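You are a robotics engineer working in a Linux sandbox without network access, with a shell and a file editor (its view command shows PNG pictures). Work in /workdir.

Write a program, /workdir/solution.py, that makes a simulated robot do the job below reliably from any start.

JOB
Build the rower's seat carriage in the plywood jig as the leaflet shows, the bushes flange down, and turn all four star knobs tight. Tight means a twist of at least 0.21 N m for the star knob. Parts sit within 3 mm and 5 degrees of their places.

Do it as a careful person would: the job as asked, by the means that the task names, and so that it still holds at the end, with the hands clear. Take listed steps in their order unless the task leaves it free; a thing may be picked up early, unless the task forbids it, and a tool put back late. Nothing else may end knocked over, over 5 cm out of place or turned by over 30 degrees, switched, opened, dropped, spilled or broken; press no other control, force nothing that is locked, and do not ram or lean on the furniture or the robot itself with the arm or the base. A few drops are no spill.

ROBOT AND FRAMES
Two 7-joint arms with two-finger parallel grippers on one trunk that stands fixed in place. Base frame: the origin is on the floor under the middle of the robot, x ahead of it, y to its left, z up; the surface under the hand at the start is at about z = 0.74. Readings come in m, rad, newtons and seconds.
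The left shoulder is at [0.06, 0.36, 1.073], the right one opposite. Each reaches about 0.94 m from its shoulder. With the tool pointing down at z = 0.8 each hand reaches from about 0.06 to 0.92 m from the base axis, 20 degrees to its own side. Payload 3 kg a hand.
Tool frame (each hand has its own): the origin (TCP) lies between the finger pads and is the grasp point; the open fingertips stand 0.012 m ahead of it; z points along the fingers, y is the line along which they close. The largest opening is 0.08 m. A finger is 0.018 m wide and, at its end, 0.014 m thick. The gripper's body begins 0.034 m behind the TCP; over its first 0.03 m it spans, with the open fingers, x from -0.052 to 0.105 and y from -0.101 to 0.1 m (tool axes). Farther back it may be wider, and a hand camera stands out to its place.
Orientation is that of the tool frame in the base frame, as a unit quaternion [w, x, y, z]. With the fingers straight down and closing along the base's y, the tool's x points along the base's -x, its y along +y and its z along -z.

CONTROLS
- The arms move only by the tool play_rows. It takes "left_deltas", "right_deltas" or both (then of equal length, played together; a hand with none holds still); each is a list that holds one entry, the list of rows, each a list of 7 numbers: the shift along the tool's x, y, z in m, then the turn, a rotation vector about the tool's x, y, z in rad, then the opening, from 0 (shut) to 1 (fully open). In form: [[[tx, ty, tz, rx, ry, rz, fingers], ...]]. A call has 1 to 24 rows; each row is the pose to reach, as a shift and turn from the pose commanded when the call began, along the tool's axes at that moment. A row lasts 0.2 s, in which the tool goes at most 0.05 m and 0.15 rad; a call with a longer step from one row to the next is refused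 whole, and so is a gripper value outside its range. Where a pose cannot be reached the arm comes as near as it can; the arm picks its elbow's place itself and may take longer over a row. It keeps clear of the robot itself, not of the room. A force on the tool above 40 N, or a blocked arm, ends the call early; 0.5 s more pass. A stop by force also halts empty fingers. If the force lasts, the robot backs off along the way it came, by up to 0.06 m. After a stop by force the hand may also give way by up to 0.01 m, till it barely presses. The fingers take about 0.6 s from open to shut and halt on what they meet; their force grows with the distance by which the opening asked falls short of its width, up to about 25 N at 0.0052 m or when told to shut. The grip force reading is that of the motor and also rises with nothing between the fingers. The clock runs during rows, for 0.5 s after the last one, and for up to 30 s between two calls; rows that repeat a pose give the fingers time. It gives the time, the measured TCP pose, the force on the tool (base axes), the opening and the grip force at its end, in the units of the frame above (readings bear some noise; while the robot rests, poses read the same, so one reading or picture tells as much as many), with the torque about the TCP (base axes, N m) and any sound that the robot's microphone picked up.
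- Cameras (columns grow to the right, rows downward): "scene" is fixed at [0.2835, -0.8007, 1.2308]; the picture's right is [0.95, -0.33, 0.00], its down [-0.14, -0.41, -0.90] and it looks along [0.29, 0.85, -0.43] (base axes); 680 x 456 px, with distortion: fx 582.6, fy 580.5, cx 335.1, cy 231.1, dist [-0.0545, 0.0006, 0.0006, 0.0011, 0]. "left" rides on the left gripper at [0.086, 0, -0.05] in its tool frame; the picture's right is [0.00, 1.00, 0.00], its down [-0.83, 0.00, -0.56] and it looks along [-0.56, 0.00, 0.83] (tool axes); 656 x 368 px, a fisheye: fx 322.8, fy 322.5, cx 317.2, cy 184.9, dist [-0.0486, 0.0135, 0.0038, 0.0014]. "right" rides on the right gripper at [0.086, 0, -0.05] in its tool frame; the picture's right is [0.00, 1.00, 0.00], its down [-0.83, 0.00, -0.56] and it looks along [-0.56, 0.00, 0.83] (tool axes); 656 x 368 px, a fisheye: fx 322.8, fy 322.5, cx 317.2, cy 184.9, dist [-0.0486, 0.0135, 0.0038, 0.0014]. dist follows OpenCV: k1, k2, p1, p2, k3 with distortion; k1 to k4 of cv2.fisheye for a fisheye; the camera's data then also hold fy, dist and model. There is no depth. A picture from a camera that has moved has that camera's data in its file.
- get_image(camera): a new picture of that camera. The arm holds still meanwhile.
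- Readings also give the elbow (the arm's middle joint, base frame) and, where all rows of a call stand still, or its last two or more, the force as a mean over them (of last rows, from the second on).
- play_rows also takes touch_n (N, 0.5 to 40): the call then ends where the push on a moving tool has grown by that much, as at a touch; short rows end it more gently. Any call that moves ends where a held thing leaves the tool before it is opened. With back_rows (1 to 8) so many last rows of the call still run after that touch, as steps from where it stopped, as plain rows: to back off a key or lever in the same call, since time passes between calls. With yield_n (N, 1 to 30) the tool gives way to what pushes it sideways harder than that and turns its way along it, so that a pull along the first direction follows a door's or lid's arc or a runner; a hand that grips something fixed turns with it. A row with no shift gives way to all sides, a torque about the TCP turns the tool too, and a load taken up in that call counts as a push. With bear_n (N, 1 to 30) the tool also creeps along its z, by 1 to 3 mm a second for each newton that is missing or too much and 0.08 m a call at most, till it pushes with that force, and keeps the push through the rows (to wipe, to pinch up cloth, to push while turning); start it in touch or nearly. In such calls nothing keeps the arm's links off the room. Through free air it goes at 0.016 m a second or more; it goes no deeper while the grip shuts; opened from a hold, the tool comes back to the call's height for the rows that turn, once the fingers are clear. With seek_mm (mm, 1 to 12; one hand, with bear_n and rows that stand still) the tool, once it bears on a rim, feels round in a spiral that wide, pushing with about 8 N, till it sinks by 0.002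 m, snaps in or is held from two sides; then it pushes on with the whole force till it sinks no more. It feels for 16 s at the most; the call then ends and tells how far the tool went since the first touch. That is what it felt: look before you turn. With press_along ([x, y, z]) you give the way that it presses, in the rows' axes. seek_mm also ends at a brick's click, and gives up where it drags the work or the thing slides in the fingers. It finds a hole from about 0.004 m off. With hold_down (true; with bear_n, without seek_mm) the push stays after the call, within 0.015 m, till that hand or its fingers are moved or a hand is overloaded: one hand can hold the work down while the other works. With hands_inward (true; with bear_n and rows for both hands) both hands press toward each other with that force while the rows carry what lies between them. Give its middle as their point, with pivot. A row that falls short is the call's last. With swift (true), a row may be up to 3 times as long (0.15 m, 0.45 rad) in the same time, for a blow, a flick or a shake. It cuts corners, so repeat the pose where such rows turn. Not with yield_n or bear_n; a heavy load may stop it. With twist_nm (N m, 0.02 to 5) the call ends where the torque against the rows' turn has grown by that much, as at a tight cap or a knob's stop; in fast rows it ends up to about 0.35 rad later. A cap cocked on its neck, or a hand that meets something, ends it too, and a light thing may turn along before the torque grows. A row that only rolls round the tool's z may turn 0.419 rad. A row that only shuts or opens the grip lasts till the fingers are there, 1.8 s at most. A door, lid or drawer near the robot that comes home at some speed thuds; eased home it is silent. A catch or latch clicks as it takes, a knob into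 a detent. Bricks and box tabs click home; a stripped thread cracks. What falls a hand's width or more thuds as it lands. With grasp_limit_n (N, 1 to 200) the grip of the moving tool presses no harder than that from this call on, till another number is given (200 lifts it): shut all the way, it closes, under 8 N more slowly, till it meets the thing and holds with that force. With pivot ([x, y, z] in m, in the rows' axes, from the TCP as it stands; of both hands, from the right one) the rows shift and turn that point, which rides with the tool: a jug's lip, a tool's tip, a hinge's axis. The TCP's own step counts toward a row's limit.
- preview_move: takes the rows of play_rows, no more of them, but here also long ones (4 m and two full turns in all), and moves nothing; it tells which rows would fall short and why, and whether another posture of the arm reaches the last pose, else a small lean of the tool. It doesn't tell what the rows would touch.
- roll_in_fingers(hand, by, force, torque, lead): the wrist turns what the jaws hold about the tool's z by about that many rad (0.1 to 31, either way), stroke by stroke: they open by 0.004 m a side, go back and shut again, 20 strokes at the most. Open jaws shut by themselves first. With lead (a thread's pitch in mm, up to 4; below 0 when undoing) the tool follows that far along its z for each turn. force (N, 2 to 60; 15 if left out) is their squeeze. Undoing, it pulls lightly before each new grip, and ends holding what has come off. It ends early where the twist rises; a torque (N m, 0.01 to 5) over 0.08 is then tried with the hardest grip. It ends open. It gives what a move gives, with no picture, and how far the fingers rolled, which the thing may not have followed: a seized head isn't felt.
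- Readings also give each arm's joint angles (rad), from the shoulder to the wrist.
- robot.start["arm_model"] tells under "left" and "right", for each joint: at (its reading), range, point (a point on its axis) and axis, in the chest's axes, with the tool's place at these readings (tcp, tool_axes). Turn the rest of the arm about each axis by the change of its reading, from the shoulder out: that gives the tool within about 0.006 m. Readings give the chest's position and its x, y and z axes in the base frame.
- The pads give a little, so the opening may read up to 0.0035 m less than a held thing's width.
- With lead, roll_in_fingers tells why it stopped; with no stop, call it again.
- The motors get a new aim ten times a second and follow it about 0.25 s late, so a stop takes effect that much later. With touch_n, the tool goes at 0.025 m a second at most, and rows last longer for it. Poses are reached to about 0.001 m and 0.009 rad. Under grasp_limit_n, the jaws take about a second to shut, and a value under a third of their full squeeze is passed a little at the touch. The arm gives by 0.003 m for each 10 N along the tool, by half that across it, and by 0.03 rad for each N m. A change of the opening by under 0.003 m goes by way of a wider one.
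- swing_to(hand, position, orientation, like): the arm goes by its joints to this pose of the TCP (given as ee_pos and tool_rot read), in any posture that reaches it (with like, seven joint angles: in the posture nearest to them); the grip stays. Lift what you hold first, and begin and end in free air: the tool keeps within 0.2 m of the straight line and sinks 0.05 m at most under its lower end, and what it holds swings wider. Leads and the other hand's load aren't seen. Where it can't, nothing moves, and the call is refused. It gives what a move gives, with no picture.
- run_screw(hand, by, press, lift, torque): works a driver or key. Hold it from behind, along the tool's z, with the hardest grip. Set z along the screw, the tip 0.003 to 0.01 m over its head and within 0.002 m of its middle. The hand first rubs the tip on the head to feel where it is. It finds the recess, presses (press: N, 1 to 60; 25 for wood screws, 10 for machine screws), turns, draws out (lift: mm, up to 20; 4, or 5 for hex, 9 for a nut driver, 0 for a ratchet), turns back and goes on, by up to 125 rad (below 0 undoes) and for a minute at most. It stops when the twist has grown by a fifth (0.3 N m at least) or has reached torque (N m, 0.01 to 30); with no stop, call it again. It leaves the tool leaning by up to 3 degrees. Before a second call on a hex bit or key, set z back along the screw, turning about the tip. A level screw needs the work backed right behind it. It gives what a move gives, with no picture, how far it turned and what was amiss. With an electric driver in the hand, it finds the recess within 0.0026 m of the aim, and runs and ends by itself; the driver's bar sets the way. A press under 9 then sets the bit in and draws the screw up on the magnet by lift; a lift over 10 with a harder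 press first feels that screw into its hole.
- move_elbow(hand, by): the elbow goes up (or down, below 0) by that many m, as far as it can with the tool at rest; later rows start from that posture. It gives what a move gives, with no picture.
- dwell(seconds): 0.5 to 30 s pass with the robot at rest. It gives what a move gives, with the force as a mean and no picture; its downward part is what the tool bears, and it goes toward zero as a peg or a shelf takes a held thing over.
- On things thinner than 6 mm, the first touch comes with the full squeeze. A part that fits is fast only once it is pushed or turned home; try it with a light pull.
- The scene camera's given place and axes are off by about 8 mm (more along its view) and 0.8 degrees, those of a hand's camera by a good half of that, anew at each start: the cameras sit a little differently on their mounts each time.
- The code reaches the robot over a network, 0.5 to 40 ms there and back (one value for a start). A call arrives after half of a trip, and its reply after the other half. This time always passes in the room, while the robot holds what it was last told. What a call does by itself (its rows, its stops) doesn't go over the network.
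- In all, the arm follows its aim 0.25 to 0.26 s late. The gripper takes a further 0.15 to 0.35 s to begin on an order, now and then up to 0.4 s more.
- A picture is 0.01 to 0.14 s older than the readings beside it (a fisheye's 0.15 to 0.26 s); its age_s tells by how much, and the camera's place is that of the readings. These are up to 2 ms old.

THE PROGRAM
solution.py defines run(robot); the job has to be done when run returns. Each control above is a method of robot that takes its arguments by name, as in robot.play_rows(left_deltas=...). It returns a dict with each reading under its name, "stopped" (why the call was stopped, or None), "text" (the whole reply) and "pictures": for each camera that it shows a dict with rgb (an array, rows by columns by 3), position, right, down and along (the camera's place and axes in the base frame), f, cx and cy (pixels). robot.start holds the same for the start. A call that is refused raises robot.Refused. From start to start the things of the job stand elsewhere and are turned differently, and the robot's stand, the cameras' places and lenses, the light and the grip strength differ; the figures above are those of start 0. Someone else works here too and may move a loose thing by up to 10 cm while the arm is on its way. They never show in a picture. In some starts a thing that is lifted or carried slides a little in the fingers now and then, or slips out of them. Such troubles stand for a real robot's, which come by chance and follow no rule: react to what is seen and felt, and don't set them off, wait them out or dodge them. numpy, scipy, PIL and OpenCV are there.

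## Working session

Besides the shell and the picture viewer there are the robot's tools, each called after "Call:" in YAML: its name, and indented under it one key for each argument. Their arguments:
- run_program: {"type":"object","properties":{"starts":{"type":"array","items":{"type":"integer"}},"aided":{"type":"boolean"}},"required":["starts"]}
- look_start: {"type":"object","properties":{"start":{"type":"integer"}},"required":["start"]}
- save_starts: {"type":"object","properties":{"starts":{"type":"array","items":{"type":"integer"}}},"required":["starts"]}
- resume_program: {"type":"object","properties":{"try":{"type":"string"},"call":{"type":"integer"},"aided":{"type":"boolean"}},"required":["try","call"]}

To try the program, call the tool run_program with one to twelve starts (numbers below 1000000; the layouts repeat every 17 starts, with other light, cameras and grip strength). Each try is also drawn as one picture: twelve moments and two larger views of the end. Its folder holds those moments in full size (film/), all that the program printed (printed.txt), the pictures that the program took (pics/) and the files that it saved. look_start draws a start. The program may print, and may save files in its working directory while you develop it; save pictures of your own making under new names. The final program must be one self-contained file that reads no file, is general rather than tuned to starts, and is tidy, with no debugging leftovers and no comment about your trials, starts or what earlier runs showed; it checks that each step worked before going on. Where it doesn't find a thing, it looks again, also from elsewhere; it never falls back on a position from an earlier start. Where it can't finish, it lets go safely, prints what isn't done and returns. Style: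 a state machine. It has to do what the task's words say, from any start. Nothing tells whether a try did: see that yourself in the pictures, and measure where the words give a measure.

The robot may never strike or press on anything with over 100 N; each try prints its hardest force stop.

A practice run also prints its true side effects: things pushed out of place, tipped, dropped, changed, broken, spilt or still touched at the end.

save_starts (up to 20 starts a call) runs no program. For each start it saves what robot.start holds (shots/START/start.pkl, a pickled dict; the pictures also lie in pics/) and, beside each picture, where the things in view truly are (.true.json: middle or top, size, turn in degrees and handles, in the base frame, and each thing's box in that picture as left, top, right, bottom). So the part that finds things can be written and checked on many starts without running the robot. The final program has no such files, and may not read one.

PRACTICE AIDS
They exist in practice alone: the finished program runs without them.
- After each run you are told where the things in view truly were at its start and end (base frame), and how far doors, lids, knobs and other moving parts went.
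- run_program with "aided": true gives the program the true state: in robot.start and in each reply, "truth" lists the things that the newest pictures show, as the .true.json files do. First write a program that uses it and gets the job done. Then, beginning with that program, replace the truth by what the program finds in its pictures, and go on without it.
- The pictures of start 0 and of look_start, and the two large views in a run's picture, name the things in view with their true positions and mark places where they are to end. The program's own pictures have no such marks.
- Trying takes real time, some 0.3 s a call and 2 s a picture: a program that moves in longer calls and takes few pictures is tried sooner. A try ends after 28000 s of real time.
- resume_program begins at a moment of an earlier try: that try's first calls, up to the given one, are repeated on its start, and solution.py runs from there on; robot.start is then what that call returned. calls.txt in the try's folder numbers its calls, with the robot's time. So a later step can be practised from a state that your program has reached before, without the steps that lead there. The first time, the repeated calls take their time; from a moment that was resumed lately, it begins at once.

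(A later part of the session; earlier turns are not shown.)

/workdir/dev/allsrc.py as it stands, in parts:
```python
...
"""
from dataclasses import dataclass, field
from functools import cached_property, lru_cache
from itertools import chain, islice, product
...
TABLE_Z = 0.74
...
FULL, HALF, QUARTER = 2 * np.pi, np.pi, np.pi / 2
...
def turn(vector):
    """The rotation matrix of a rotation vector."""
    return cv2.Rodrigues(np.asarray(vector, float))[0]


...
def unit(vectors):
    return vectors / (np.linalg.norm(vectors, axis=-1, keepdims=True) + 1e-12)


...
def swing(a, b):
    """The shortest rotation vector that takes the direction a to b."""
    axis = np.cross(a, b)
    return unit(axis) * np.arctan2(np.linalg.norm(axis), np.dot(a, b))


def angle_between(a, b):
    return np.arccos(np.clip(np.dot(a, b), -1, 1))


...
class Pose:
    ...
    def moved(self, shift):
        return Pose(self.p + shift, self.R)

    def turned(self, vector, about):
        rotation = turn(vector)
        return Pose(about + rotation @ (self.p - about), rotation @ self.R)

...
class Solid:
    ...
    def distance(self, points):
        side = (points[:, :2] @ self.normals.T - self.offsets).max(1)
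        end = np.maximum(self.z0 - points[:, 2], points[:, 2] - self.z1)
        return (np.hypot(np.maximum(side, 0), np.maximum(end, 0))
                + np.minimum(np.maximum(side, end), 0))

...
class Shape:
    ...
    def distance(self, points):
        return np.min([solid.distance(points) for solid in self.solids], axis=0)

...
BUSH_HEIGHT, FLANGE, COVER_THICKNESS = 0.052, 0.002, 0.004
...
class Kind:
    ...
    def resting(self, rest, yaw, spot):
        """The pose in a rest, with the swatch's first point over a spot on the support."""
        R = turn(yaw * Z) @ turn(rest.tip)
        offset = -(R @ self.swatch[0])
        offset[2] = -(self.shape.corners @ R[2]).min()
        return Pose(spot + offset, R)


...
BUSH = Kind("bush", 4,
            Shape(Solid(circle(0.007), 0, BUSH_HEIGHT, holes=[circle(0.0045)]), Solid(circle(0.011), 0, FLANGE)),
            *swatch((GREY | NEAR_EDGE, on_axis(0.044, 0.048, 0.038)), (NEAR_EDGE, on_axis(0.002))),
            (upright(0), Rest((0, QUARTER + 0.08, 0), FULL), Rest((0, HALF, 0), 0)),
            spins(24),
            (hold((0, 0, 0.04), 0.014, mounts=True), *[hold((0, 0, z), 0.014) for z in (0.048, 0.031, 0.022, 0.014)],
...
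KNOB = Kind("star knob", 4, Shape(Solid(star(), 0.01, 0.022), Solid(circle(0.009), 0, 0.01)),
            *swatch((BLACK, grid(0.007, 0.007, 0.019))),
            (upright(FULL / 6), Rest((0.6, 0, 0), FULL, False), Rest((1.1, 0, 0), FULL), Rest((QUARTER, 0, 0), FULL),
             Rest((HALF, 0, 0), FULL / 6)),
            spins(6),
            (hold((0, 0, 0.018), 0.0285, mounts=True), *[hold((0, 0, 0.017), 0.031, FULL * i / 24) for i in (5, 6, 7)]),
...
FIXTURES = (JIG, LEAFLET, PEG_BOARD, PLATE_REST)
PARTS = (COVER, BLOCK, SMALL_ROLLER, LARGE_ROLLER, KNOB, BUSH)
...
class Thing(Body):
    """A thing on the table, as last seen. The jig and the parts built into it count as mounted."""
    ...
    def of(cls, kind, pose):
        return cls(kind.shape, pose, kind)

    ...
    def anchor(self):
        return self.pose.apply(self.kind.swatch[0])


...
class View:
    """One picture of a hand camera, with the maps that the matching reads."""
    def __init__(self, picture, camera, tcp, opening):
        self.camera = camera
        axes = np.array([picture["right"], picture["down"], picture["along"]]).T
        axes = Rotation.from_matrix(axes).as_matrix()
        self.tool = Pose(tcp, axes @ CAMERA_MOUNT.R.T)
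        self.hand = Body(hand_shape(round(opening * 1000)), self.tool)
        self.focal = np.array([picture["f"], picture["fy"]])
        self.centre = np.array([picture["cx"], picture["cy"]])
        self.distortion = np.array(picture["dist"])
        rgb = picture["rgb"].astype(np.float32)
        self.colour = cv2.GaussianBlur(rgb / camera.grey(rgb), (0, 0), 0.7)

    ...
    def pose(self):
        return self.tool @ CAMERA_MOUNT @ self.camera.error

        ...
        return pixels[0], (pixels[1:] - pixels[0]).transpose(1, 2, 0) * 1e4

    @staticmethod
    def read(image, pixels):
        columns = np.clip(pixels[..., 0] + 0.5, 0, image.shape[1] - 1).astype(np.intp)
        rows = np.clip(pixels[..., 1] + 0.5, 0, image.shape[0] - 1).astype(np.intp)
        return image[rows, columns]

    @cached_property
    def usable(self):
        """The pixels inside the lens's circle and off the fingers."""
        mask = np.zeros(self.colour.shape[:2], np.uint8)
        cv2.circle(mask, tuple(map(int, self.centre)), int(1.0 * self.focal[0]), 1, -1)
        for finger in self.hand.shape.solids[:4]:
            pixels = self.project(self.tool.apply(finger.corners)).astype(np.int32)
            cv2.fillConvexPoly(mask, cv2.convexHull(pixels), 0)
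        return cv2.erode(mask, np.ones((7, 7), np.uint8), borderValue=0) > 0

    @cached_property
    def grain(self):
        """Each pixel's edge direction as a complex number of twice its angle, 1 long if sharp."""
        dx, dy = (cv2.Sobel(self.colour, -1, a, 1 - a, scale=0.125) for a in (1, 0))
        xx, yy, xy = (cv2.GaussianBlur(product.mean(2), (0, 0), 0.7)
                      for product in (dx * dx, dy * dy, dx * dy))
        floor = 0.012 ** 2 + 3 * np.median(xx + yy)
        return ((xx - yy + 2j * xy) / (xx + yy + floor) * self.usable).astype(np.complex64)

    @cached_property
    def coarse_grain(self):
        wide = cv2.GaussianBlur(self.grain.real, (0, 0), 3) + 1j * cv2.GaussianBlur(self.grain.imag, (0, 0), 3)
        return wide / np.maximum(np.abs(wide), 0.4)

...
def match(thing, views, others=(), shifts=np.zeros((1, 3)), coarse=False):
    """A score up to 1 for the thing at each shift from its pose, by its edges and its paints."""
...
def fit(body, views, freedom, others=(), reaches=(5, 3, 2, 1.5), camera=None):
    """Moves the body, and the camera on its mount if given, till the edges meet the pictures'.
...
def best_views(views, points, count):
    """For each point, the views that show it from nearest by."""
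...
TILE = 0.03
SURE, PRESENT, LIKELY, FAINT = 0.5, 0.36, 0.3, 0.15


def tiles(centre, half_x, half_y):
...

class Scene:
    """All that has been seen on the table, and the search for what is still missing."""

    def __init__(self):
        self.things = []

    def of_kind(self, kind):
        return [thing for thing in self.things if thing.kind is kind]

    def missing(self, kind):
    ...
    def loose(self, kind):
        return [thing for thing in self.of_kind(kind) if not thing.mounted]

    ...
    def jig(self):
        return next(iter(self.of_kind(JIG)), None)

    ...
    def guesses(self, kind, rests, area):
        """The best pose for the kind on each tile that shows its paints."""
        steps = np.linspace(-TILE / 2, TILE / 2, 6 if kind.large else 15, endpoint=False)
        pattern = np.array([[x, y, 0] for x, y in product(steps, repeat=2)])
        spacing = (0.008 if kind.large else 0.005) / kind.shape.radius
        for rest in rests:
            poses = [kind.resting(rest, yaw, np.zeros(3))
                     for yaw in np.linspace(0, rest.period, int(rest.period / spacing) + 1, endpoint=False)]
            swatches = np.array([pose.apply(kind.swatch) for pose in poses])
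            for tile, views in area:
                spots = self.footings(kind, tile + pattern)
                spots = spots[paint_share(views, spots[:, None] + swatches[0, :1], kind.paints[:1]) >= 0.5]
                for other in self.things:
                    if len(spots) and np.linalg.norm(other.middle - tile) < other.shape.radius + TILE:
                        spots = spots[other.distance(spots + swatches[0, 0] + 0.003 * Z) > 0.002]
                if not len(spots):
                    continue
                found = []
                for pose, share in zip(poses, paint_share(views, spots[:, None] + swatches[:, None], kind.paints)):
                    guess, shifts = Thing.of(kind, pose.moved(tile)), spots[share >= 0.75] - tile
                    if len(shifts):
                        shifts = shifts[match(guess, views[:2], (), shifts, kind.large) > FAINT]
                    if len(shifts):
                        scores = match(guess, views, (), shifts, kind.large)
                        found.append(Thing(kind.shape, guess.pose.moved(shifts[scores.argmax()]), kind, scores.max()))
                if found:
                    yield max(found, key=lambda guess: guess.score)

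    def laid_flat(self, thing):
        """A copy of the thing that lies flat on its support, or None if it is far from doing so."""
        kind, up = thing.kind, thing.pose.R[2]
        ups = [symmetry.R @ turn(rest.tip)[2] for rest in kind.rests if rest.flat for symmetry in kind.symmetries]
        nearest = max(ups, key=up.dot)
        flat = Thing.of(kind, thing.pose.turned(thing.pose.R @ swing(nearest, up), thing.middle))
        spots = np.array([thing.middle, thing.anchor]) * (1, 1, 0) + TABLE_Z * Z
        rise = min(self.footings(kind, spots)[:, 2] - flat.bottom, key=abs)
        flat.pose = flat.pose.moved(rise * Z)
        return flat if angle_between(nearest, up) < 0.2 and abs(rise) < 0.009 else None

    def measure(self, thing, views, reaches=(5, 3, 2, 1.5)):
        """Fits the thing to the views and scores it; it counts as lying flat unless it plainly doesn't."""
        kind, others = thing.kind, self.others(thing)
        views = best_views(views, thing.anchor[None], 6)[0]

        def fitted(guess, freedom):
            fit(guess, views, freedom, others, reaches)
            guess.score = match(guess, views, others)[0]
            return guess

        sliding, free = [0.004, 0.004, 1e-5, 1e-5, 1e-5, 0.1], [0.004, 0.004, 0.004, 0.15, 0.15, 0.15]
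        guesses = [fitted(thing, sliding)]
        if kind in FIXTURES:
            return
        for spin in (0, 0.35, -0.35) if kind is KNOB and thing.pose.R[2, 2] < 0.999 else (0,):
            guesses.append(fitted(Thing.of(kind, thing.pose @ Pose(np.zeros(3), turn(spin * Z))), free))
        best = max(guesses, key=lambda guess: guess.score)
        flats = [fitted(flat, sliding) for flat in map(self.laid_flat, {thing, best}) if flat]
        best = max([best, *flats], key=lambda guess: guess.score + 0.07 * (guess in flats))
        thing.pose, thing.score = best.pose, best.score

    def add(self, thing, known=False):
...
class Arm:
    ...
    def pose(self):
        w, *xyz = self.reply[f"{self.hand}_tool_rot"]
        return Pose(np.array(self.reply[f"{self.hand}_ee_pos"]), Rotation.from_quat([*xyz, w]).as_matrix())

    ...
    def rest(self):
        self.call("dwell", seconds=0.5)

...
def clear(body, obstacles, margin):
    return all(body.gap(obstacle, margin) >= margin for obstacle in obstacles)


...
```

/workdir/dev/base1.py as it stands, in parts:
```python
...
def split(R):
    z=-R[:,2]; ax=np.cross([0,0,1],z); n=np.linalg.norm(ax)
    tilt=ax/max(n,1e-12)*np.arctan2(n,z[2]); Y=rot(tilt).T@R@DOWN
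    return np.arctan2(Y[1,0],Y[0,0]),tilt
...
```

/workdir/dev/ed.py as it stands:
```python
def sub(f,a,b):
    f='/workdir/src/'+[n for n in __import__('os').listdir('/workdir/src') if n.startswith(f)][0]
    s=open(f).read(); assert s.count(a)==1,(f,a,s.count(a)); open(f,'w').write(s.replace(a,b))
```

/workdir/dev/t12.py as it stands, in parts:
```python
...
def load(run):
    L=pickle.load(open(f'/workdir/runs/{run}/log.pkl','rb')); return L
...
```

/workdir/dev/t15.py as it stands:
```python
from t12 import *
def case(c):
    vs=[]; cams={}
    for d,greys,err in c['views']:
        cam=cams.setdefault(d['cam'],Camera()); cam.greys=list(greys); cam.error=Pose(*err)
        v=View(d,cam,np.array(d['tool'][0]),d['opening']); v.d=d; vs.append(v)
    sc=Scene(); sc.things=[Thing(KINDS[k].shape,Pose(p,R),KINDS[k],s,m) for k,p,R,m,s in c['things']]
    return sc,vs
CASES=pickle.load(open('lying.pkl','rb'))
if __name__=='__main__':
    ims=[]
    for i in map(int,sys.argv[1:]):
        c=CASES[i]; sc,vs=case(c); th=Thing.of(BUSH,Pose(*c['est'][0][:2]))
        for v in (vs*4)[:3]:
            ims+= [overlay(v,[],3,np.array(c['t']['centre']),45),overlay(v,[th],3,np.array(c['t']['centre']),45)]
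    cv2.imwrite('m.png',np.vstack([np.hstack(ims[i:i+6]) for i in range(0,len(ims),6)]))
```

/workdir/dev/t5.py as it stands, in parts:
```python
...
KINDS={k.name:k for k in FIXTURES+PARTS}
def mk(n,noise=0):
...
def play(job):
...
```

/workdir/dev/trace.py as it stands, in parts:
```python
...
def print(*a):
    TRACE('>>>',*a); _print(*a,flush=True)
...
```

View /workdir/dev/m.png

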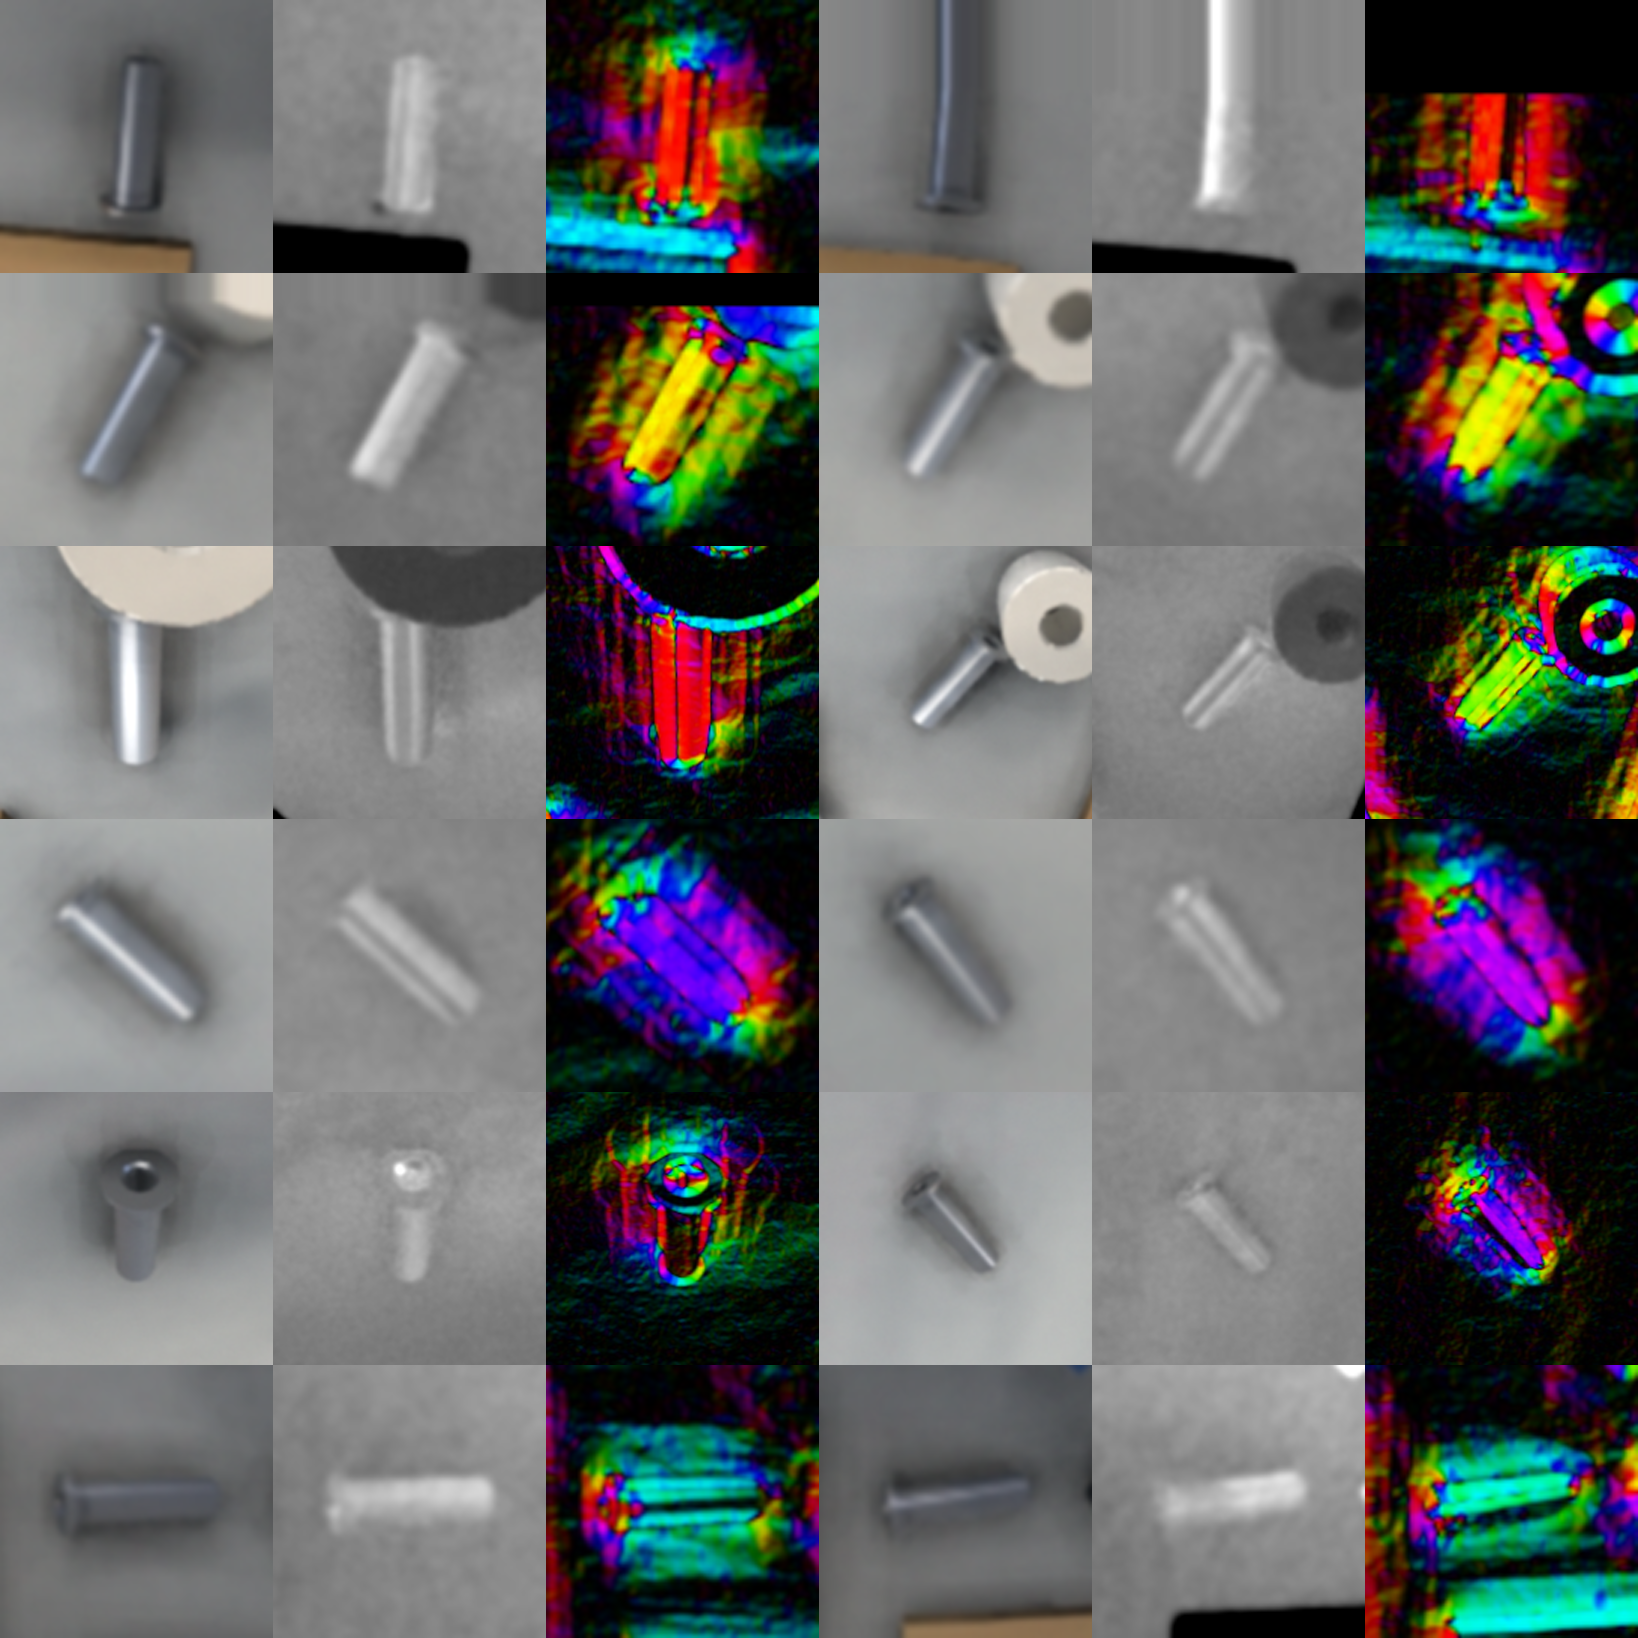

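```bash
cd /workdir/dev; cat > t16.py <<'E'
from t15 import *
import copy
def tinted(v,k,sig):
    v.paints; w=copy.copy(v); w.__dict__.pop('grain',None); w.__dict__.pop('coarse_grain',None)
    col=cv2.GaussianBlur(v.colour,(0,0),sig); w.colour=np.repeat(k*np.log((col[...,2:]+0.02)/(col[...,:1]+0.02)),3,2); return w
sliding=[0.004,0.004,1e-5,1e-5,1e-5,0.1]
k,sig,mode=float(sys.argv[1]),float(sys.argv[2]),sys.argv[3]
E=[];M=[]
for i,c in enumerate(CASES):
    sc,vs=case(c); th=Thing.of(BUSH,Pose(*c['est'][0][:2])); ctr=np.array(c['t']['centre']); oth=sc.things; res=[]
    tv=[tinted(v,k,sig) for v in vs]; fv={'t':tv,'b':tv+vs}[mode[0]]; mv={'t':tv,'b':tv+vs}[mode[1]]
    for flip in (0,1):
        r=[]
        for off in (0,0.003,-0.003):
            g=Thing.of(BUSH,th.pose.turned(flip*HALF*Z,th.middle).moved(off*unit(np.cross(Z,th.pose.R[:,2]))))
            g=sc.laid_flat(g) or g
            fit(g,fv,sliding,oth,(5,3,2,1.5)); s=match(g,mv,oth)[0]; r.append((round(float(s),2),((g.middle-ctr)*1000).round(1).tolist()))
        res.append(sorted(r,reverse=True))
    if 22<=i<=25: res=res[::-1]
    E.append(np.hypot(*res[0][0][1][:2])); M.append(res[0][0][0]-res[1][0][0])
    if len(sys.argv)>4: print(i,c['run'],c['tag'][:3],len(vs),res[0][0],[x[0] for x in res[0][1:]],'| flip',res[1][0])
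print(sys.argv[1:],'err',np.mean(E).round(2),np.sort(E)[-4:].round(1),'margin',np.mean(M).round(3),np.sort(M)[:5])
E
(python3 t16.py 2 0.7 tt v; python3 t16.py 1 0.7 tt; python3 t16.py 2 0.7 tb; python3 t16.py 4 0.7 tt)| cut -c1-200 & (python3 t16.py 2 0.7 bb;python3 t16.py 2 0.3 tt;python3 t16.py 4 0.7 bb; python3 t16.py 1 0.3 tb) > o2.txt; wait; cat o2.txt
```

```text
0 012_start16 sur 6 (0.5, [-0.7, -1.7, 1.1]) [0.49, 0.49] | flip (0.33, [-0.9, -1.2, 1.1])
1 012_start16 app 2 (0.46, [-0.6, -1.4, 1.1]) [0.45, 0.32] | flip (0.23, [-0.5, -1.2, 1.1])
2 012_start16 app 2 (0.54, [-0.1, 0.6, 1.1]) [0.53, 0.31] | flip (0.25, [-0.7, 0.6, 1.1])
3 012_start5 sur 6 (0.46, [-0.1, 1.3, 1.1]) [0.46, 0.45] | flip (0.26, [0.1, 0.2, 1.1])
4 013_start19 sur 6 (0.45, [0.4, -0.1, 0.6]) [0.43, 0.38] | flip (0.28, [0.9, -0.4, 0.6])
5 013_start22 sur 6 (0.43, [-0.2, 0.3, 1.1]) [0.42, 0.42] | flip (0.23, [-0.2, 0.4, 1.1])
6 013_start22 app 2 (0.31, [0.1, -0.7, 1.1]) [0.2, 0.17] | flip (0.2, [0.0, 0.3, 1.1])
7 013_start22 app 2 (0.35, [-0.1, -0.0, 1.1]) [0.23, 0.2] | flip (0.16, [-0.2, 1.6, 1.1])
8 013_start22 app 2 (0.41, [-0.5, 0.5, 1.1]) [0.31, 0.16] | flip (0.12, [3.0, 1.2, 1.1])
9 013_start24 sur 6 (0.55, [-1.0, -0.0, 1.1]) [0.55, 0.43] | flip (0.42, [-0.3, -0.1, 1.1])
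10 013_start24 app 2 (0.57, [-0.6, 0.2, 1.1]) [0.37, 0.26] | flip (0.21, [-0.8, 1.8, 1.1])
11 013_start33 sur 6 (0.37, [-1.3, -1.6, 1.1]) [0.35, 0.35] | flip (0.19, [-2.1, -0.9, 1.1])
12 013_start33 app 2 (0.39, [0.0, 0.4, 1.1]) [0.28, 0.24] | flip (0.21, [0.1, -0.4, 1.1])
13 013_start33 app 2 (0.45, [-0.1, 0.7, 1.1]) [0.32, 0.29] | flip (0.16, [0.4, -0.3, 1.1])
14 015_start34 sur 6 (0.3, [-1.5, -0.2, 0.6]) [0.29, 0.29] | flip (0.18, [1.1, 0.4, 0.6])
15 015_start34 app 2 (0.41, [-0.2, -0.0, 0.6]) [0.26, 0.15] | flip (0.22, [0.1, -0.4, 0.6])
16 015_start34 sur 6 (0.52, [1.4, -0.3, 1.1]) [0.52, 0.51] | flip (0.31, [0.6, 0.0, 1.1])
17 015_start34 app 2 (0.5, [0.8, 0.9, 1.1]) [0.31, 0.27] | flip (0.31, [1.3, 0.7, 1.1])
18 015_start34 app 2 (0.5, [-0.9, 0.0, 1.1]) [0.49, 0.19] | flip (0.23, [-0.3, 1.6, 1.1])
19 015_start39 sur 6 (0.48, [0.5, 0.8, 1.1]) [0.48, 0.48] | flip (0.33, [0.5, -0.6, 1.1])
20 015_start39 app 2 (0.42, [-0.8, -0.2, 1.1]) [0.37, 0.34] | flip (0.18, [-0.8, 0.1, 1.1])
21 015_start39 app 2 (0.41, [-0.1, 0.3, 1.1]) [0.38, 0.31] | flip (0.16, [0.8, 1.7, 1.1])
22 015_start39 sur 6 (0.52, [-0.0, -0.8, 1.1]) [0.23, 0.16] | flip (0.45, [-0.0, -1.0, 1.1])
23 015_start39 app 2 (0.37, [1.0, -0.1, 1.1]) [0.28, 0.28] | flip (0.22, [4.0, 6.7, 1.1])
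24 015_start39 app 2 (0.35, [0.4, -1.3, 1.1]) [0.15, 0.09] | flip (0.22, [1.6, -0.0, 1.1])
25 015_start39 sur 6 (0.47, [0.2, -0.9, 1.1]) [0.46, 0.24] | flip (0.33, [-0.4, -1.2, 1.1])
26 015_start39 app 2 (0.29, [0.5, -1.2, 1.1]) [0.21, 0.2] | flip (0.21, [1.1, -1.7, 1.1])
27 015_start41 sur 6 (0.58, [-0.4, -0.1, 1.1]) [0.57, 0.57] | flip (0.44, [-0.4, -0.1, 1.1])
28 015_start41 app 2 (0.57, [-0.4, 0.4, 1.1]) [0.57, 0.15] | flip (0.27, [-1.3, 0.4, 1.1])
29 015_start41 sur 6 (0.58, [-0.8, -0.8, 1.1]) [0.58, 0.58] | flip (0.42, [-0.5, -0.8, 1.1])
30 015_start41 app 2 (0.47, [-0.2, -0.5, 1.1]) [0.46, 0.22] | flip (0.29, [-0.2, -0.3, 1.1])
31 015_start41 app 2 (0.42, [-0.5, -0.3, 1.1]) [0.4, 0.4] | flip (0.24, [0.1, -0.1, 1.1])
32 015_start42 sur 6 (0.47, [-0.5, 0.5, 1.1]) [0.47, 0.11] | flip (0.34, [-0.5, 0.3, 1.1])
33 015_start42 app 2 (0.52, [-0.3, 0.8, 1.1]) [0.24, 0.23] | flip (0.3, [-0.1, 0.3, 1.1])
34 015_start42 app 2 (0.52, [0.4, 0.5, 1.1]) [0.31, 0.28] | flip (0.22, [1.4, -0.5, 1.1])
['2', '0.7', 'tt', 'v'] err 0.87 [1.5 1.5 1.8 2.1] margin 0.194 [0.07 0.08 0.11 0.12 0.13]
['1', '0.7', 'tt'] err 0.89 [1.7 1.8 2.1 2.2] margin 0.149 [0.06 0.06 0.09 0.09 0.09]
['2', '0.7', 'tb'] err 0.86 [1.4 1.5 1.8 2.1] margin 0.223 [0.08 0.1  0.13 0.14 0.15]
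['4', '0.7', 'tt'] err 0.99 [1.8 2.3 2.6 3.7] margin 0.201 [-0.06  0.07  0.08  0.09  0.1 ]
['2', '0.7', 'bb'] err 0.86 [1.4 1.5 1.7 3.8] margin 0.22 [0.04 0.08 0.13 0.14 0.14]
['2', '0.3', 'tt'] err 0.92 [1.6 1.7 2.  2.4] margin 0.183 [-0.06  0.06  0.09  0.11  0.11]
['4', '0.7', 'bb'] err 0.86 [1.3 1.6 1.7 3.7] margin 0.227 [0.03 0.05 0.08 0.13 0.14]
['1', '0.3', 'tb'] err 0.91 [1.6 1.8 1.9 3.5] margin 0.198 [-0.03  0.06  0.07  0.13  0.14]
```

```bash
cd /workdir/dev; python3 - <<'E'
from ed import sub
sub('m0','from dataclasses import dataclass, field\n','from copy import copy\nfrom dataclasses import dataclass, field\n')
sub('m3','''    @cached_property
    def grain(self):
''','''    @cached_property
    def tinted(self):
        """The view with each pixel's blueness for its colour: there steel shows, and shadows don't."""
        view = View(self.picture, self.camera, self.tool.p, self.opening)
        red, _, blue = cv2.split(cv2.GaussianBlur(self.colour, (0, 0), 0.7) + 0.02)
        view.colour, view.paints = cv2.merge([2 * np.log(blue / red)] * 3), self.paints
        return view

    @cached_property
    def grain(self):
''')
sub('m3','''        self.camera = camera
        axes''','''        self.picture, self.camera, self.opening = picture, camera, opening
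        axes''')
sub('m0','from copy import copy\n','')
sub('m4','''class Scene:
''','''def look_alikes(thing):
    """The thing at its pose, and at those that are easily taken for it."""
    poses = [thing.pose]
    if thing.kind is KNOB and thing.pose.R[2, 2] < 0.999:
        poses += [thing.pose @ Pose(np.zeros(3), turn(spin * Z)) for spin in (0.35, -0.35)]
    if thing.kind is BUSH:
        poses += [thing.pose @ Pose(BUSH_HEIGHT * Z, turn(HALF * Y))]
        if abs(thing.pose.R[2, 2]) < 0.9:
            poses += [pose.moved(side * np.cross(Z, pose.R[:, 2])) for pose in poses for side in (0.003, -0.003)]
    return [Thing.of(thing.kind, pose) for pose in poses]


class Scene:
''')
sub('m4','''        views = best_views(views, thing.anchor[None], 6)[0]

        def fitted(guess, freedom):
            fit(guess, views, freedom, others, reaches)
            guess.score = match(guess, views, others)[0]
            return guess

        sliding, free = [0.004, 0.004, 1e-5, 1e-5, 1e-5, 0.1], [0.004, 0.004, 0.004, 0.15, 0.15, 0.15]
        guesses = [fitted(thing, sliding)]
        if kind in FIXTURES:
            return
        for spin in (0, 0.35, -0.35) if kind is KNOB and thing.pose.R[2, 2] < 0.999 else (0,):
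            guesses.append(fitted(Thing.of(kind, thing.pose @ Pose(np.zeros(3), turn(spin * Z))), free))
        best = max(guesses, key=lambda guess: guess.score)
        flats = [fitted(flat, sliding) for flat in map(self.laid_flat, {thing, best}) if flat]
        best = max([best, *flats], key=lambda guess: guess.score + 0.07 * (guess in flats))
        thing.pose, thing.score = best.pose, best.score
''','''        views = best_views(views, thing.anchor[None], 6)[0]
        tinted = [view.tinted for view in views if kind is BUSH and abs(thing.pose.R[2, 2]) < 0.9]

        def fitted(guess, freedom):
            fit(guess, tinted or views, freedom, others, reaches)
            guess.score = match(guess, views + tinted, others)[0]
            return guess

        fitted(thing, SLIDING)
        if kind in PARTS:
            best = max([thing, *(fitted(guess, FREE) for guess in look_alikes(thing))], key=lambda guess: guess.score)
            flats = [fitted(flat, SLIDING) for flat in map(self.laid_flat, [best, *look_alikes(thing)]) if flat]
            best = max([best, *flats], key=lambda guess: guess.score + 0.07 * (guess in flats))
            thing.pose, thing.score = best.pose, best.score
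''')
sub('m4','''SURE, PRESENT, LIKELY, FAINT = 0.5, 0.36, 0.3, 0.15
''','''SURE, PRESENT, LIKELY, FAINT = 0.5, 0.36, 0.3, 0.15
SLIDING, FREE = (0.004, 0.004, 1e-5, 1e-5, 1e-5, 0.1), (0.004, 0.004, 0.004, 0.15, 0.15, 0.15)
''')
sub('m4','angle_between(nearest, up) < 0.2 and','angle_between(nearest, up) < 0.3 and')
sub('m4','''            for tile, views in area:
                spots = self''','''            for tile, views in area:
                if not rest.flat and not any(prop.distance(tile[None])[0] < kind.shape.radius + TILE for prop in self.things):
                    continue
                spots = self''')
E
cat > t16.py <<'E'
from t15 import *
E=[]
for i,c in enumerate(CASES):
    sc,vs=case(c); ctr=np.array(c['t']['centre']); out=[]
    for flip in (0,1):
        th=Thing.of(BUSH,Pose(*c['est'][0][:2])); 
        if flip: th.pose=th.pose@Pose(0.052*Z,turn(HALF*Y))
        t=time.time(); sc.measure(th,vs); out.append((((th.middle-ctr)*1000).round(1).tolist(),th.pose.R[:,2].round(2).tolist(),round(float(th.score),2)))
    print(i,c['run'][4:],c['tag'][:3],f'{time.time()-t:.1f}s',out[0],'' if np.abs(np.array(out[0][0])-out[1][0]).max()<1 and np.dot(out[0][1],out[1][1])>0.9 else out[1])
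E
python3 t16.py | cut -c1-200
```

```text
0 start16 sur 1.1s ([-0.7, -1.7, 1.1], [0.02, 1.0, -0.08], 0.49) 
1 start16 app 0.5s ([-0.6, -1.5, 1.1], [-0.01, 1.0, -0.08], 0.5) 
2 start16 app 0.3s ([-0.2, 0.6, 1.1], [-0.01, 1.0, -0.08], 0.56) 
3 start5 sur 1.5s ([-0.1, 1.9, 1.1], [0.02, -1.0, -0.08], 0.46) 
4 start19 sur 1.0s ([0.4, -0.1, 0.6], [-0.47, 0.88, -0.08], 0.54) 
5 start22 sur 1.4s ([0.0, 0.5, 1.1], [0.0, -1.0, -0.08], 0.48) 
6 start22 app 0.5s ([0.1, -0.8, 1.1], [0.01, -1.0, -0.08], 0.48) 
7 start22 app 0.5s ([-0.1, -0.0, 1.1], [0.01, -1.0, -0.08], 0.5) 
8 start22 app 0.3s ([-0.5, 0.5, 1.1], [-0.39, 0.92, -0.08], 0.54) 
9 start24 sur 1.5s ([-1.1, -0.2, 1.1], [-0.99, 0.07, -0.08], 0.58) 
10 start24 app 0.3s ([-0.5, 0.2, 1.1], [-0.99, 0.07, -0.08], 0.6) 
11 start33 sur 1.0s ([-0.8, -2.0, 1.1], [-0.04, 1.0, -0.08], 0.45) 
12 start33 app 0.3s ([0.1, 0.6, 1.1], [-0.01, 1.0, -0.08], 0.57) 
13 start33 app 0.3s ([-0.5, 0.8, 1.1], [-0.38, 0.92, -0.08], 0.56) 
14 start34 sur 1.1s ([-1.2, 0.0, -0.2], [-0.99, -0.0, 0.15], 0.48) 
15 start34 app 0.3s ([-0.2, -0.0, 0.6], [-0.98, -0.01, 0.18], 0.58) ([1.6, -0.1, -2.1], [-0.98, -0.0, 0.2], 0.55)
16 start34 sur 1.3s ([1.2, -0.3, 1.1], [-0.91, 0.4, -0.08], 0.54) 
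17 start34 app 0.4s ([0.8, 0.9, 1.1], [-0.93, 0.36, -0.08], 0.59) 
18 start34 app 0.3s ([-1.0, 0.1, 1.1], [-0.38, -0.92, -0.08], 0.54) 
19 start39 sur 1.6s ([0.3, 0.7, 1.1], [0.04, -1.0, -0.08], 0.5) 
20 start39 app 0.5s ([-0.8, -0.1, 1.1], [0.01, -1.0, -0.08], 0.56) 
21 start39 app 0.3s ([-0.1, 0.4, 1.1], [-0.38, -0.92, -0.08], 0.53) 
22 start39 sur 0.6s ([-0.0, -0.8, 1.1], [0.89, -0.44, -0.08], 0.49) 
23 start39 app 0.3s ([-0.6, -0.0, 1.1], [0.89, -0.44, -0.08], 0.52) 
24 start39 app 0.2s ([0.1, -1.4, 1.1], [0.71, 0.7, -0.08], 0.42) 
25 start39 sur 0.6s ([0.2, -1.0, 1.1], [0.7, 0.71, -0.08], 0.49) 
26 start39 app 0.2s ([0.3, -0.9, 1.1], [-0.68, 0.72, -0.08], 0.37) 
27 start41 sur 0.8s ([-0.6, -0.3, 1.1], [-0.99, 0.09, -0.08], 0.55) 
28 start41 app 0.3s ([-0.5, 0.4, 1.1], [-0.99, 0.08, -0.08], 0.61) 
29 start41 sur 1.4s ([-0.9, -0.9, 1.1], [-0.99, 0.07, -0.08], 0.59) 
30 start41 app 0.5s ([-0.2, -0.5, 1.1], [-1.0, 0.05, -0.08], 0.51) 
31 start41 app 0.3s ([-0.1, -0.1, 1.1], [-0.71, -0.7, -0.08], 0.49) 
32 start42 sur 1.2s ([-0.5, 0.5, 1.1], [-0.1, 0.99, -0.08], 0.48) 
33 start42 app 0.3s ([-0.3, 0.8, 1.1], [-0.1, 0.99, -0.08], 0.59) 
34 start42 app 0.3s ([0.3, 0.6, 1.1], [-0.7, 0.71, -0.08], 0.6) 
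```

```bash
cd /workdir/dev; (python3 t14.py 015:42:146 015:44:101 015:43:137 | cut -c1-400 > o1.txt) & python3 t14.py 015:39:65 015:39:89 015:40:135 015:35:97 015:37:$(python3 - <<'E'
from t12 import *
L=load('015_start37'); idx=[i for i,d in enumerate(L) if 'survey' in d['stack']]; print(idx[-18])
E
) | cut -c1-400; wait; cat o1.txt
```

```text
015_start39 65 71s [('bush', [0.542, -0.116, 0.749], [-1.0, -0.0, -0.08], 0.49, [-0.1, -0.8, 1.1])] missing []
     0s bush [ 0.5419 -0.1158  0.7491] right mount False m0.012 w0.014 back 0.0085 tilt12
015_start39 89 15s [] missing []
     0s bush [ 0.4591 -0.241   0.7491] right mount False m0.012 w0.014 back 0.0085 tilt12
015_start40 135 21s [('star knob', [0.501, 0.086, 0.754], [0.0, 1.0, 0.0], 0.62, [-0.0, -0.4, 0.3])] missing []
     0s star knob [0.5007 0.2407 0.751 ] left mount True m0.012 w0.0285 back 0.0000 tilt0
015_start35 97 13s [('seat block', [0.612, 0.109, 0.773], [-1.0, 0.0, -0.0], 0.78, [-0.5, -0.4, 0.4])] missing []
     10s seat block [0.6115 0.1086 0.7734] left mount False m0.0 w0.051 back 0.0070 tilt8
015_start37 266 1s [] missing []
     0s star knob [0.6746 0.5025 0.7543] left mount False m0.002 w0.031 back 0.0029 tilt30
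015_start42 146 111s [('cover plate', [0.701, -0.041, 0.797], [0.24, 0.49, 0.84], 0.91, [0.5, 0.6, -0.6])] missing []
     0s cover plate [ 0.7005 -0.0414  0.7974] right mount True m0.012 w0.018 back 0.0000 tilt33
015_start44 101 13s [('cover plate', [0.66, 0.024, 0.836], [-0.0, 0.0, 1.0], 0.86, [0.2, -0.2, 0.5])] missing []
     0s cover plate [0.6602 0.0238 0.8365] left mount True m0.005 w0.018 back 0.0000 tilt0
015_start43 137 19s [('star knob', [0.662, 0.088, 0.832], [-0.0, 1.0, 0.0], 0.61, [-0.9, -0.6, 0.0])] missing []
     0s star knob [0.4204 0.0399 0.751 ] left mount True m0.012 w0.0285 back 0.0000 tilt0
```

```bash
cd /workdir/dev; cat t13.py; cat > t18.py <<'E'
from t12 import *
import t5
def prepared(n,kind):
    job=mk(n); sc=job.scene; jig=sc.jig
    last=[s for s in job.slots if s.kind is kind][-1]
    for s in job.slots:
        th=sc.loose(s.kind)[0]; sc.things.remove(th)
        if s is last: break
        th=Thing.of(s.kind,jig.pose@Pose(s.place)); th.mounted=s.tight=True; s.part=th; sc.things.append(th)
    return job
if __name__=='__main__':
    kind=KINDS[sys.argv[1]]; rng=np.random.default_rng(int(sys.argv[2])); t5.survey=lambda job,out: None
    for it in range(int(sys.argv[3])):
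        n=int(rng.choice([0,1,2,3,4,5,6,7,8,9,10,11,12,13,15,16])); job=prepared(n,kind); sc=job.scene
        rest=[r for r in kind.rests[1:] if r.flat][it%len([r for r in kind.rests[1:] if r.flat])]
        while True:
            spot=np.array([rng.uniform(0.42,0.85),rng.uniform(-0.35,0.45),TABLE_Z]); th=Thing.of(kind,kind.resting(rest,rng.uniform(0,FULL),spot))
            if clear(th,sc.things,0.005): break
        sc.things.append(th); t=time.time()
        # what is put down tilted falls to the nearest flat rest
        ap=sc.things.append
        class Lst(list):
            def append(self,x):
                if not x.mounted:
                    up=x.pose.R[2]; ups=[s.R@turn(r.tip)[2] for r in x.kind.rests if r.flat for s in x.kind.symmetries]; nr=max(ups,key=up.dot)
                    x.pose=x.pose.turned(x.pose.R@swing(nr,up),x.middle); x.pose=x.pose.moved((TABLE_Z-x.bottom)*Z)
                list.append(self,x)
        sc.things=Lst(sc.things)
        due=job.due; job.due=lambda: [s for s in due() if s.kind is kind]
        out=play(job); print(n,np.round(rest.tip,1),spot[:2].round(2),f'{time.time()-t:.0f}s',' '.join(out)[:420],flush=True)
E
(timeout 560 python3 t18.py 'star knob' 1 12 > o1.txt 2>&1) & timeout 560 python3 t18.py 'star knob' 2 12; wait; cat o1.txt
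```

```text
from t12 import *
# random drops inside the jig: can they be picked?
def trial(kind,seed,n=2):
    rng=np.random.default_rng(seed); job=mk(n); sc=job.scene; jig=sc.jig
    order=[s for s in job.slots]; idx=[i for i,s in enumerate(order) if s.kind is kind]; upto=idx[rng.integers(len(idx))]
    for s in order[:upto]:
        sc.things.remove(sc.loose(s.kind)[0]); th=Thing.of(s.kind,jig.pose@Pose(s.place)); th.mounted=True; s.part=th; s.tight=True; sc.things.append(th)
    for t in sc.loose(kind): sc.things.remove(t)
    for t in sc.loose(KNOB):
        if Body(FINISHED_CARRIAGE,jig.pose).gap(t,0.1)<0.1: sc.things.remove(t)
    for _ in range(2000):
        rest=kind.rests[rng.integers(1,len(kind.rests)) if kind is not BUSH else 1]; spot=sc.support((jig.pose.p+[rng.uniform(-.12,.12),rng.uniform(-.16,.16),0])[None])[0]
        th=Thing.of(kind,kind.resting(rest,rng.uniform(0,FULL),spot))
        if abs(sc.support(th.middle[None]*[1,1,0]+[0,0,0.74])[0,2]-spot[2])<1e-4 and all(th.gap(o)>-0.0005 for o in sc.things) and jig.gap(th)<0.02: break
    sc.things.append(th); t=time.time()
    p=first(job.next_pick(job.due(),m) for m in (ROOMY,TIGHT))
    return job,th,p,time.time()-t
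if __name__=='__main__':
    kind=KINDS[sys.argv[1]]
    for seed in range(int(sys.argv[2]),int(sys.argv[3])):
        job,th,p,t=trial(kind,seed)
        print(seed,job.scene.jig.pose.local(th.middle).round(3),th.pose.R[:,2].round(2),f'{t:.0f}s','NONE' if not p else f'{p.thing is th} m{p.margin} w{p.grip.width} tilt{np.degrees(np.arccos(min(1,-p.grip.tool.R[2,2]))):.0f}',flush=True)
13 [1.1 0.  0. ] [0.55 0.3 ] 1s [star knob left m5 [0.54 0.31] tilt 33->30 at [0.42 0.04] up 1.0 1s] stL
4 [1.6 0.  0. ] [ 0.44 -0.13] 2s [star knob right m12 [ 0.45 -0.13] tilt 45->31 at [ 0.42 -0.04] up 1.0 1s] stR
4 [3.1 0.  0. ] [ 0.48 -0.  ] 0s STUCK star knob
8 [1.1 0.  0. ] [0.57 0.06] 1s [star knob left m12 [0.57 0.06] tilt 18->45 at [ 0.5 -0. ] up 1.0 1s] stR
15 [1.6 0.  0. ] [0.56 0.39] 2s [star knob left m12 [0.56 0.38] tilt 23->53 at [0.42 0.04] up 1.0 1s] stL
12 [3.1 0.  0. ] [ 0.72 -0.26] 0s STUCK star knob
16 [1.1 0.  0. ] [0.8  0.19] 2s [star knob left m5 [0.81 0.2 ] tilt 16->52 at [ 0.46 -0.  ] up 1.0 1s] stR
3 [1.6 0.  0. ] [0.8  0.14] 3s [star knob left m5 [0.81 0.14] tilt 8->19 at [ 0.46 -0.  ] up 0.5 1s] [star knob right m12 [ 0.46 -0.  ] tilt 11->52 at [0.42 0.04] up 1.0 1s] stL
7 [3.1 0.  0. ] [ 0.51 -0.27] 0s STUCK star knob
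7 [1.1 0.  0. ] [ 0.5  -0.21] 1s [star knob right m12 [ 0.5  -0.21] tilt 11->52 at [ 0.5 -0. ] up 1.0 1s] stR
12 [1.6 0.  0. ] [ 0.47 -0.33] 1s [star knob right m12 [ 0.48 -0.33] tilt 23->53 at [ 0.5  -0.16] up 1.0 1s] stR
9 [3.1 0.  0. ] [0.46 0.01] 0s STUCK star knob
7 [1.1 0.  0. ] [ 0.83 -0.23] 2s [star knob right m12 [ 0.83 -0.23] tilt 11->52 at [ 0.5 -0. ] up 1.0 1s] stR
8 [1.6 0.  0. ] [ 0.55 -0.01] 8s [star knob left m12 [ 0.56 -0.01] tilt 45->31 at [ 0.5  -0.04] up 1.0 1s] NOROUTE:park stage:park stR
4 [3.1 0.  0. ] [ 0.66 -0.33] 0s STUCK star knob
6 [1.1 0.  0. ] [ 0.74 -0.13] 9s STUCK star knob
1 [1.6 0.  0. ] [ 0.54 -0.22] 2s [star knob right m12 [ 0.54 -0.21] tilt 45->31 at [ 0.54 -0.16] up 1.0 1s] stR
16 [3.1 0.  0. ] [ 0.64 -0.26] 0s STUCK star knob
7 [1.1 0.  0. ] [0.53 0.32] 2s [star knob left m12 [0.53 0.31] tilt 11->53 at [ 0.5 -0. ] up 1.0 1s] stR
12 [1.6 0.  0. ] [0.5  0.29] 2s [star knob left m5 [0.49 0.29] tilt 23->53 at [0.42 0.04] up 1.0 1s] stL
7 [3.1 0.  0. ] [ 0.54 -0.18] 0s STUCK star knob
1 [1.1 0.  0. ] [0.77 0.42] 2s [star knob left m5 [0.76 0.43] tilt 16->53 at [0.42 0.04] up 1.0 1s] stL
0 [1.6 0.  0. ] [ 0.8  -0.01] 2s STUCK star knob
7 [3.1 0.  0. ] [0.43 0.19] 0s STUCK star knob
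```

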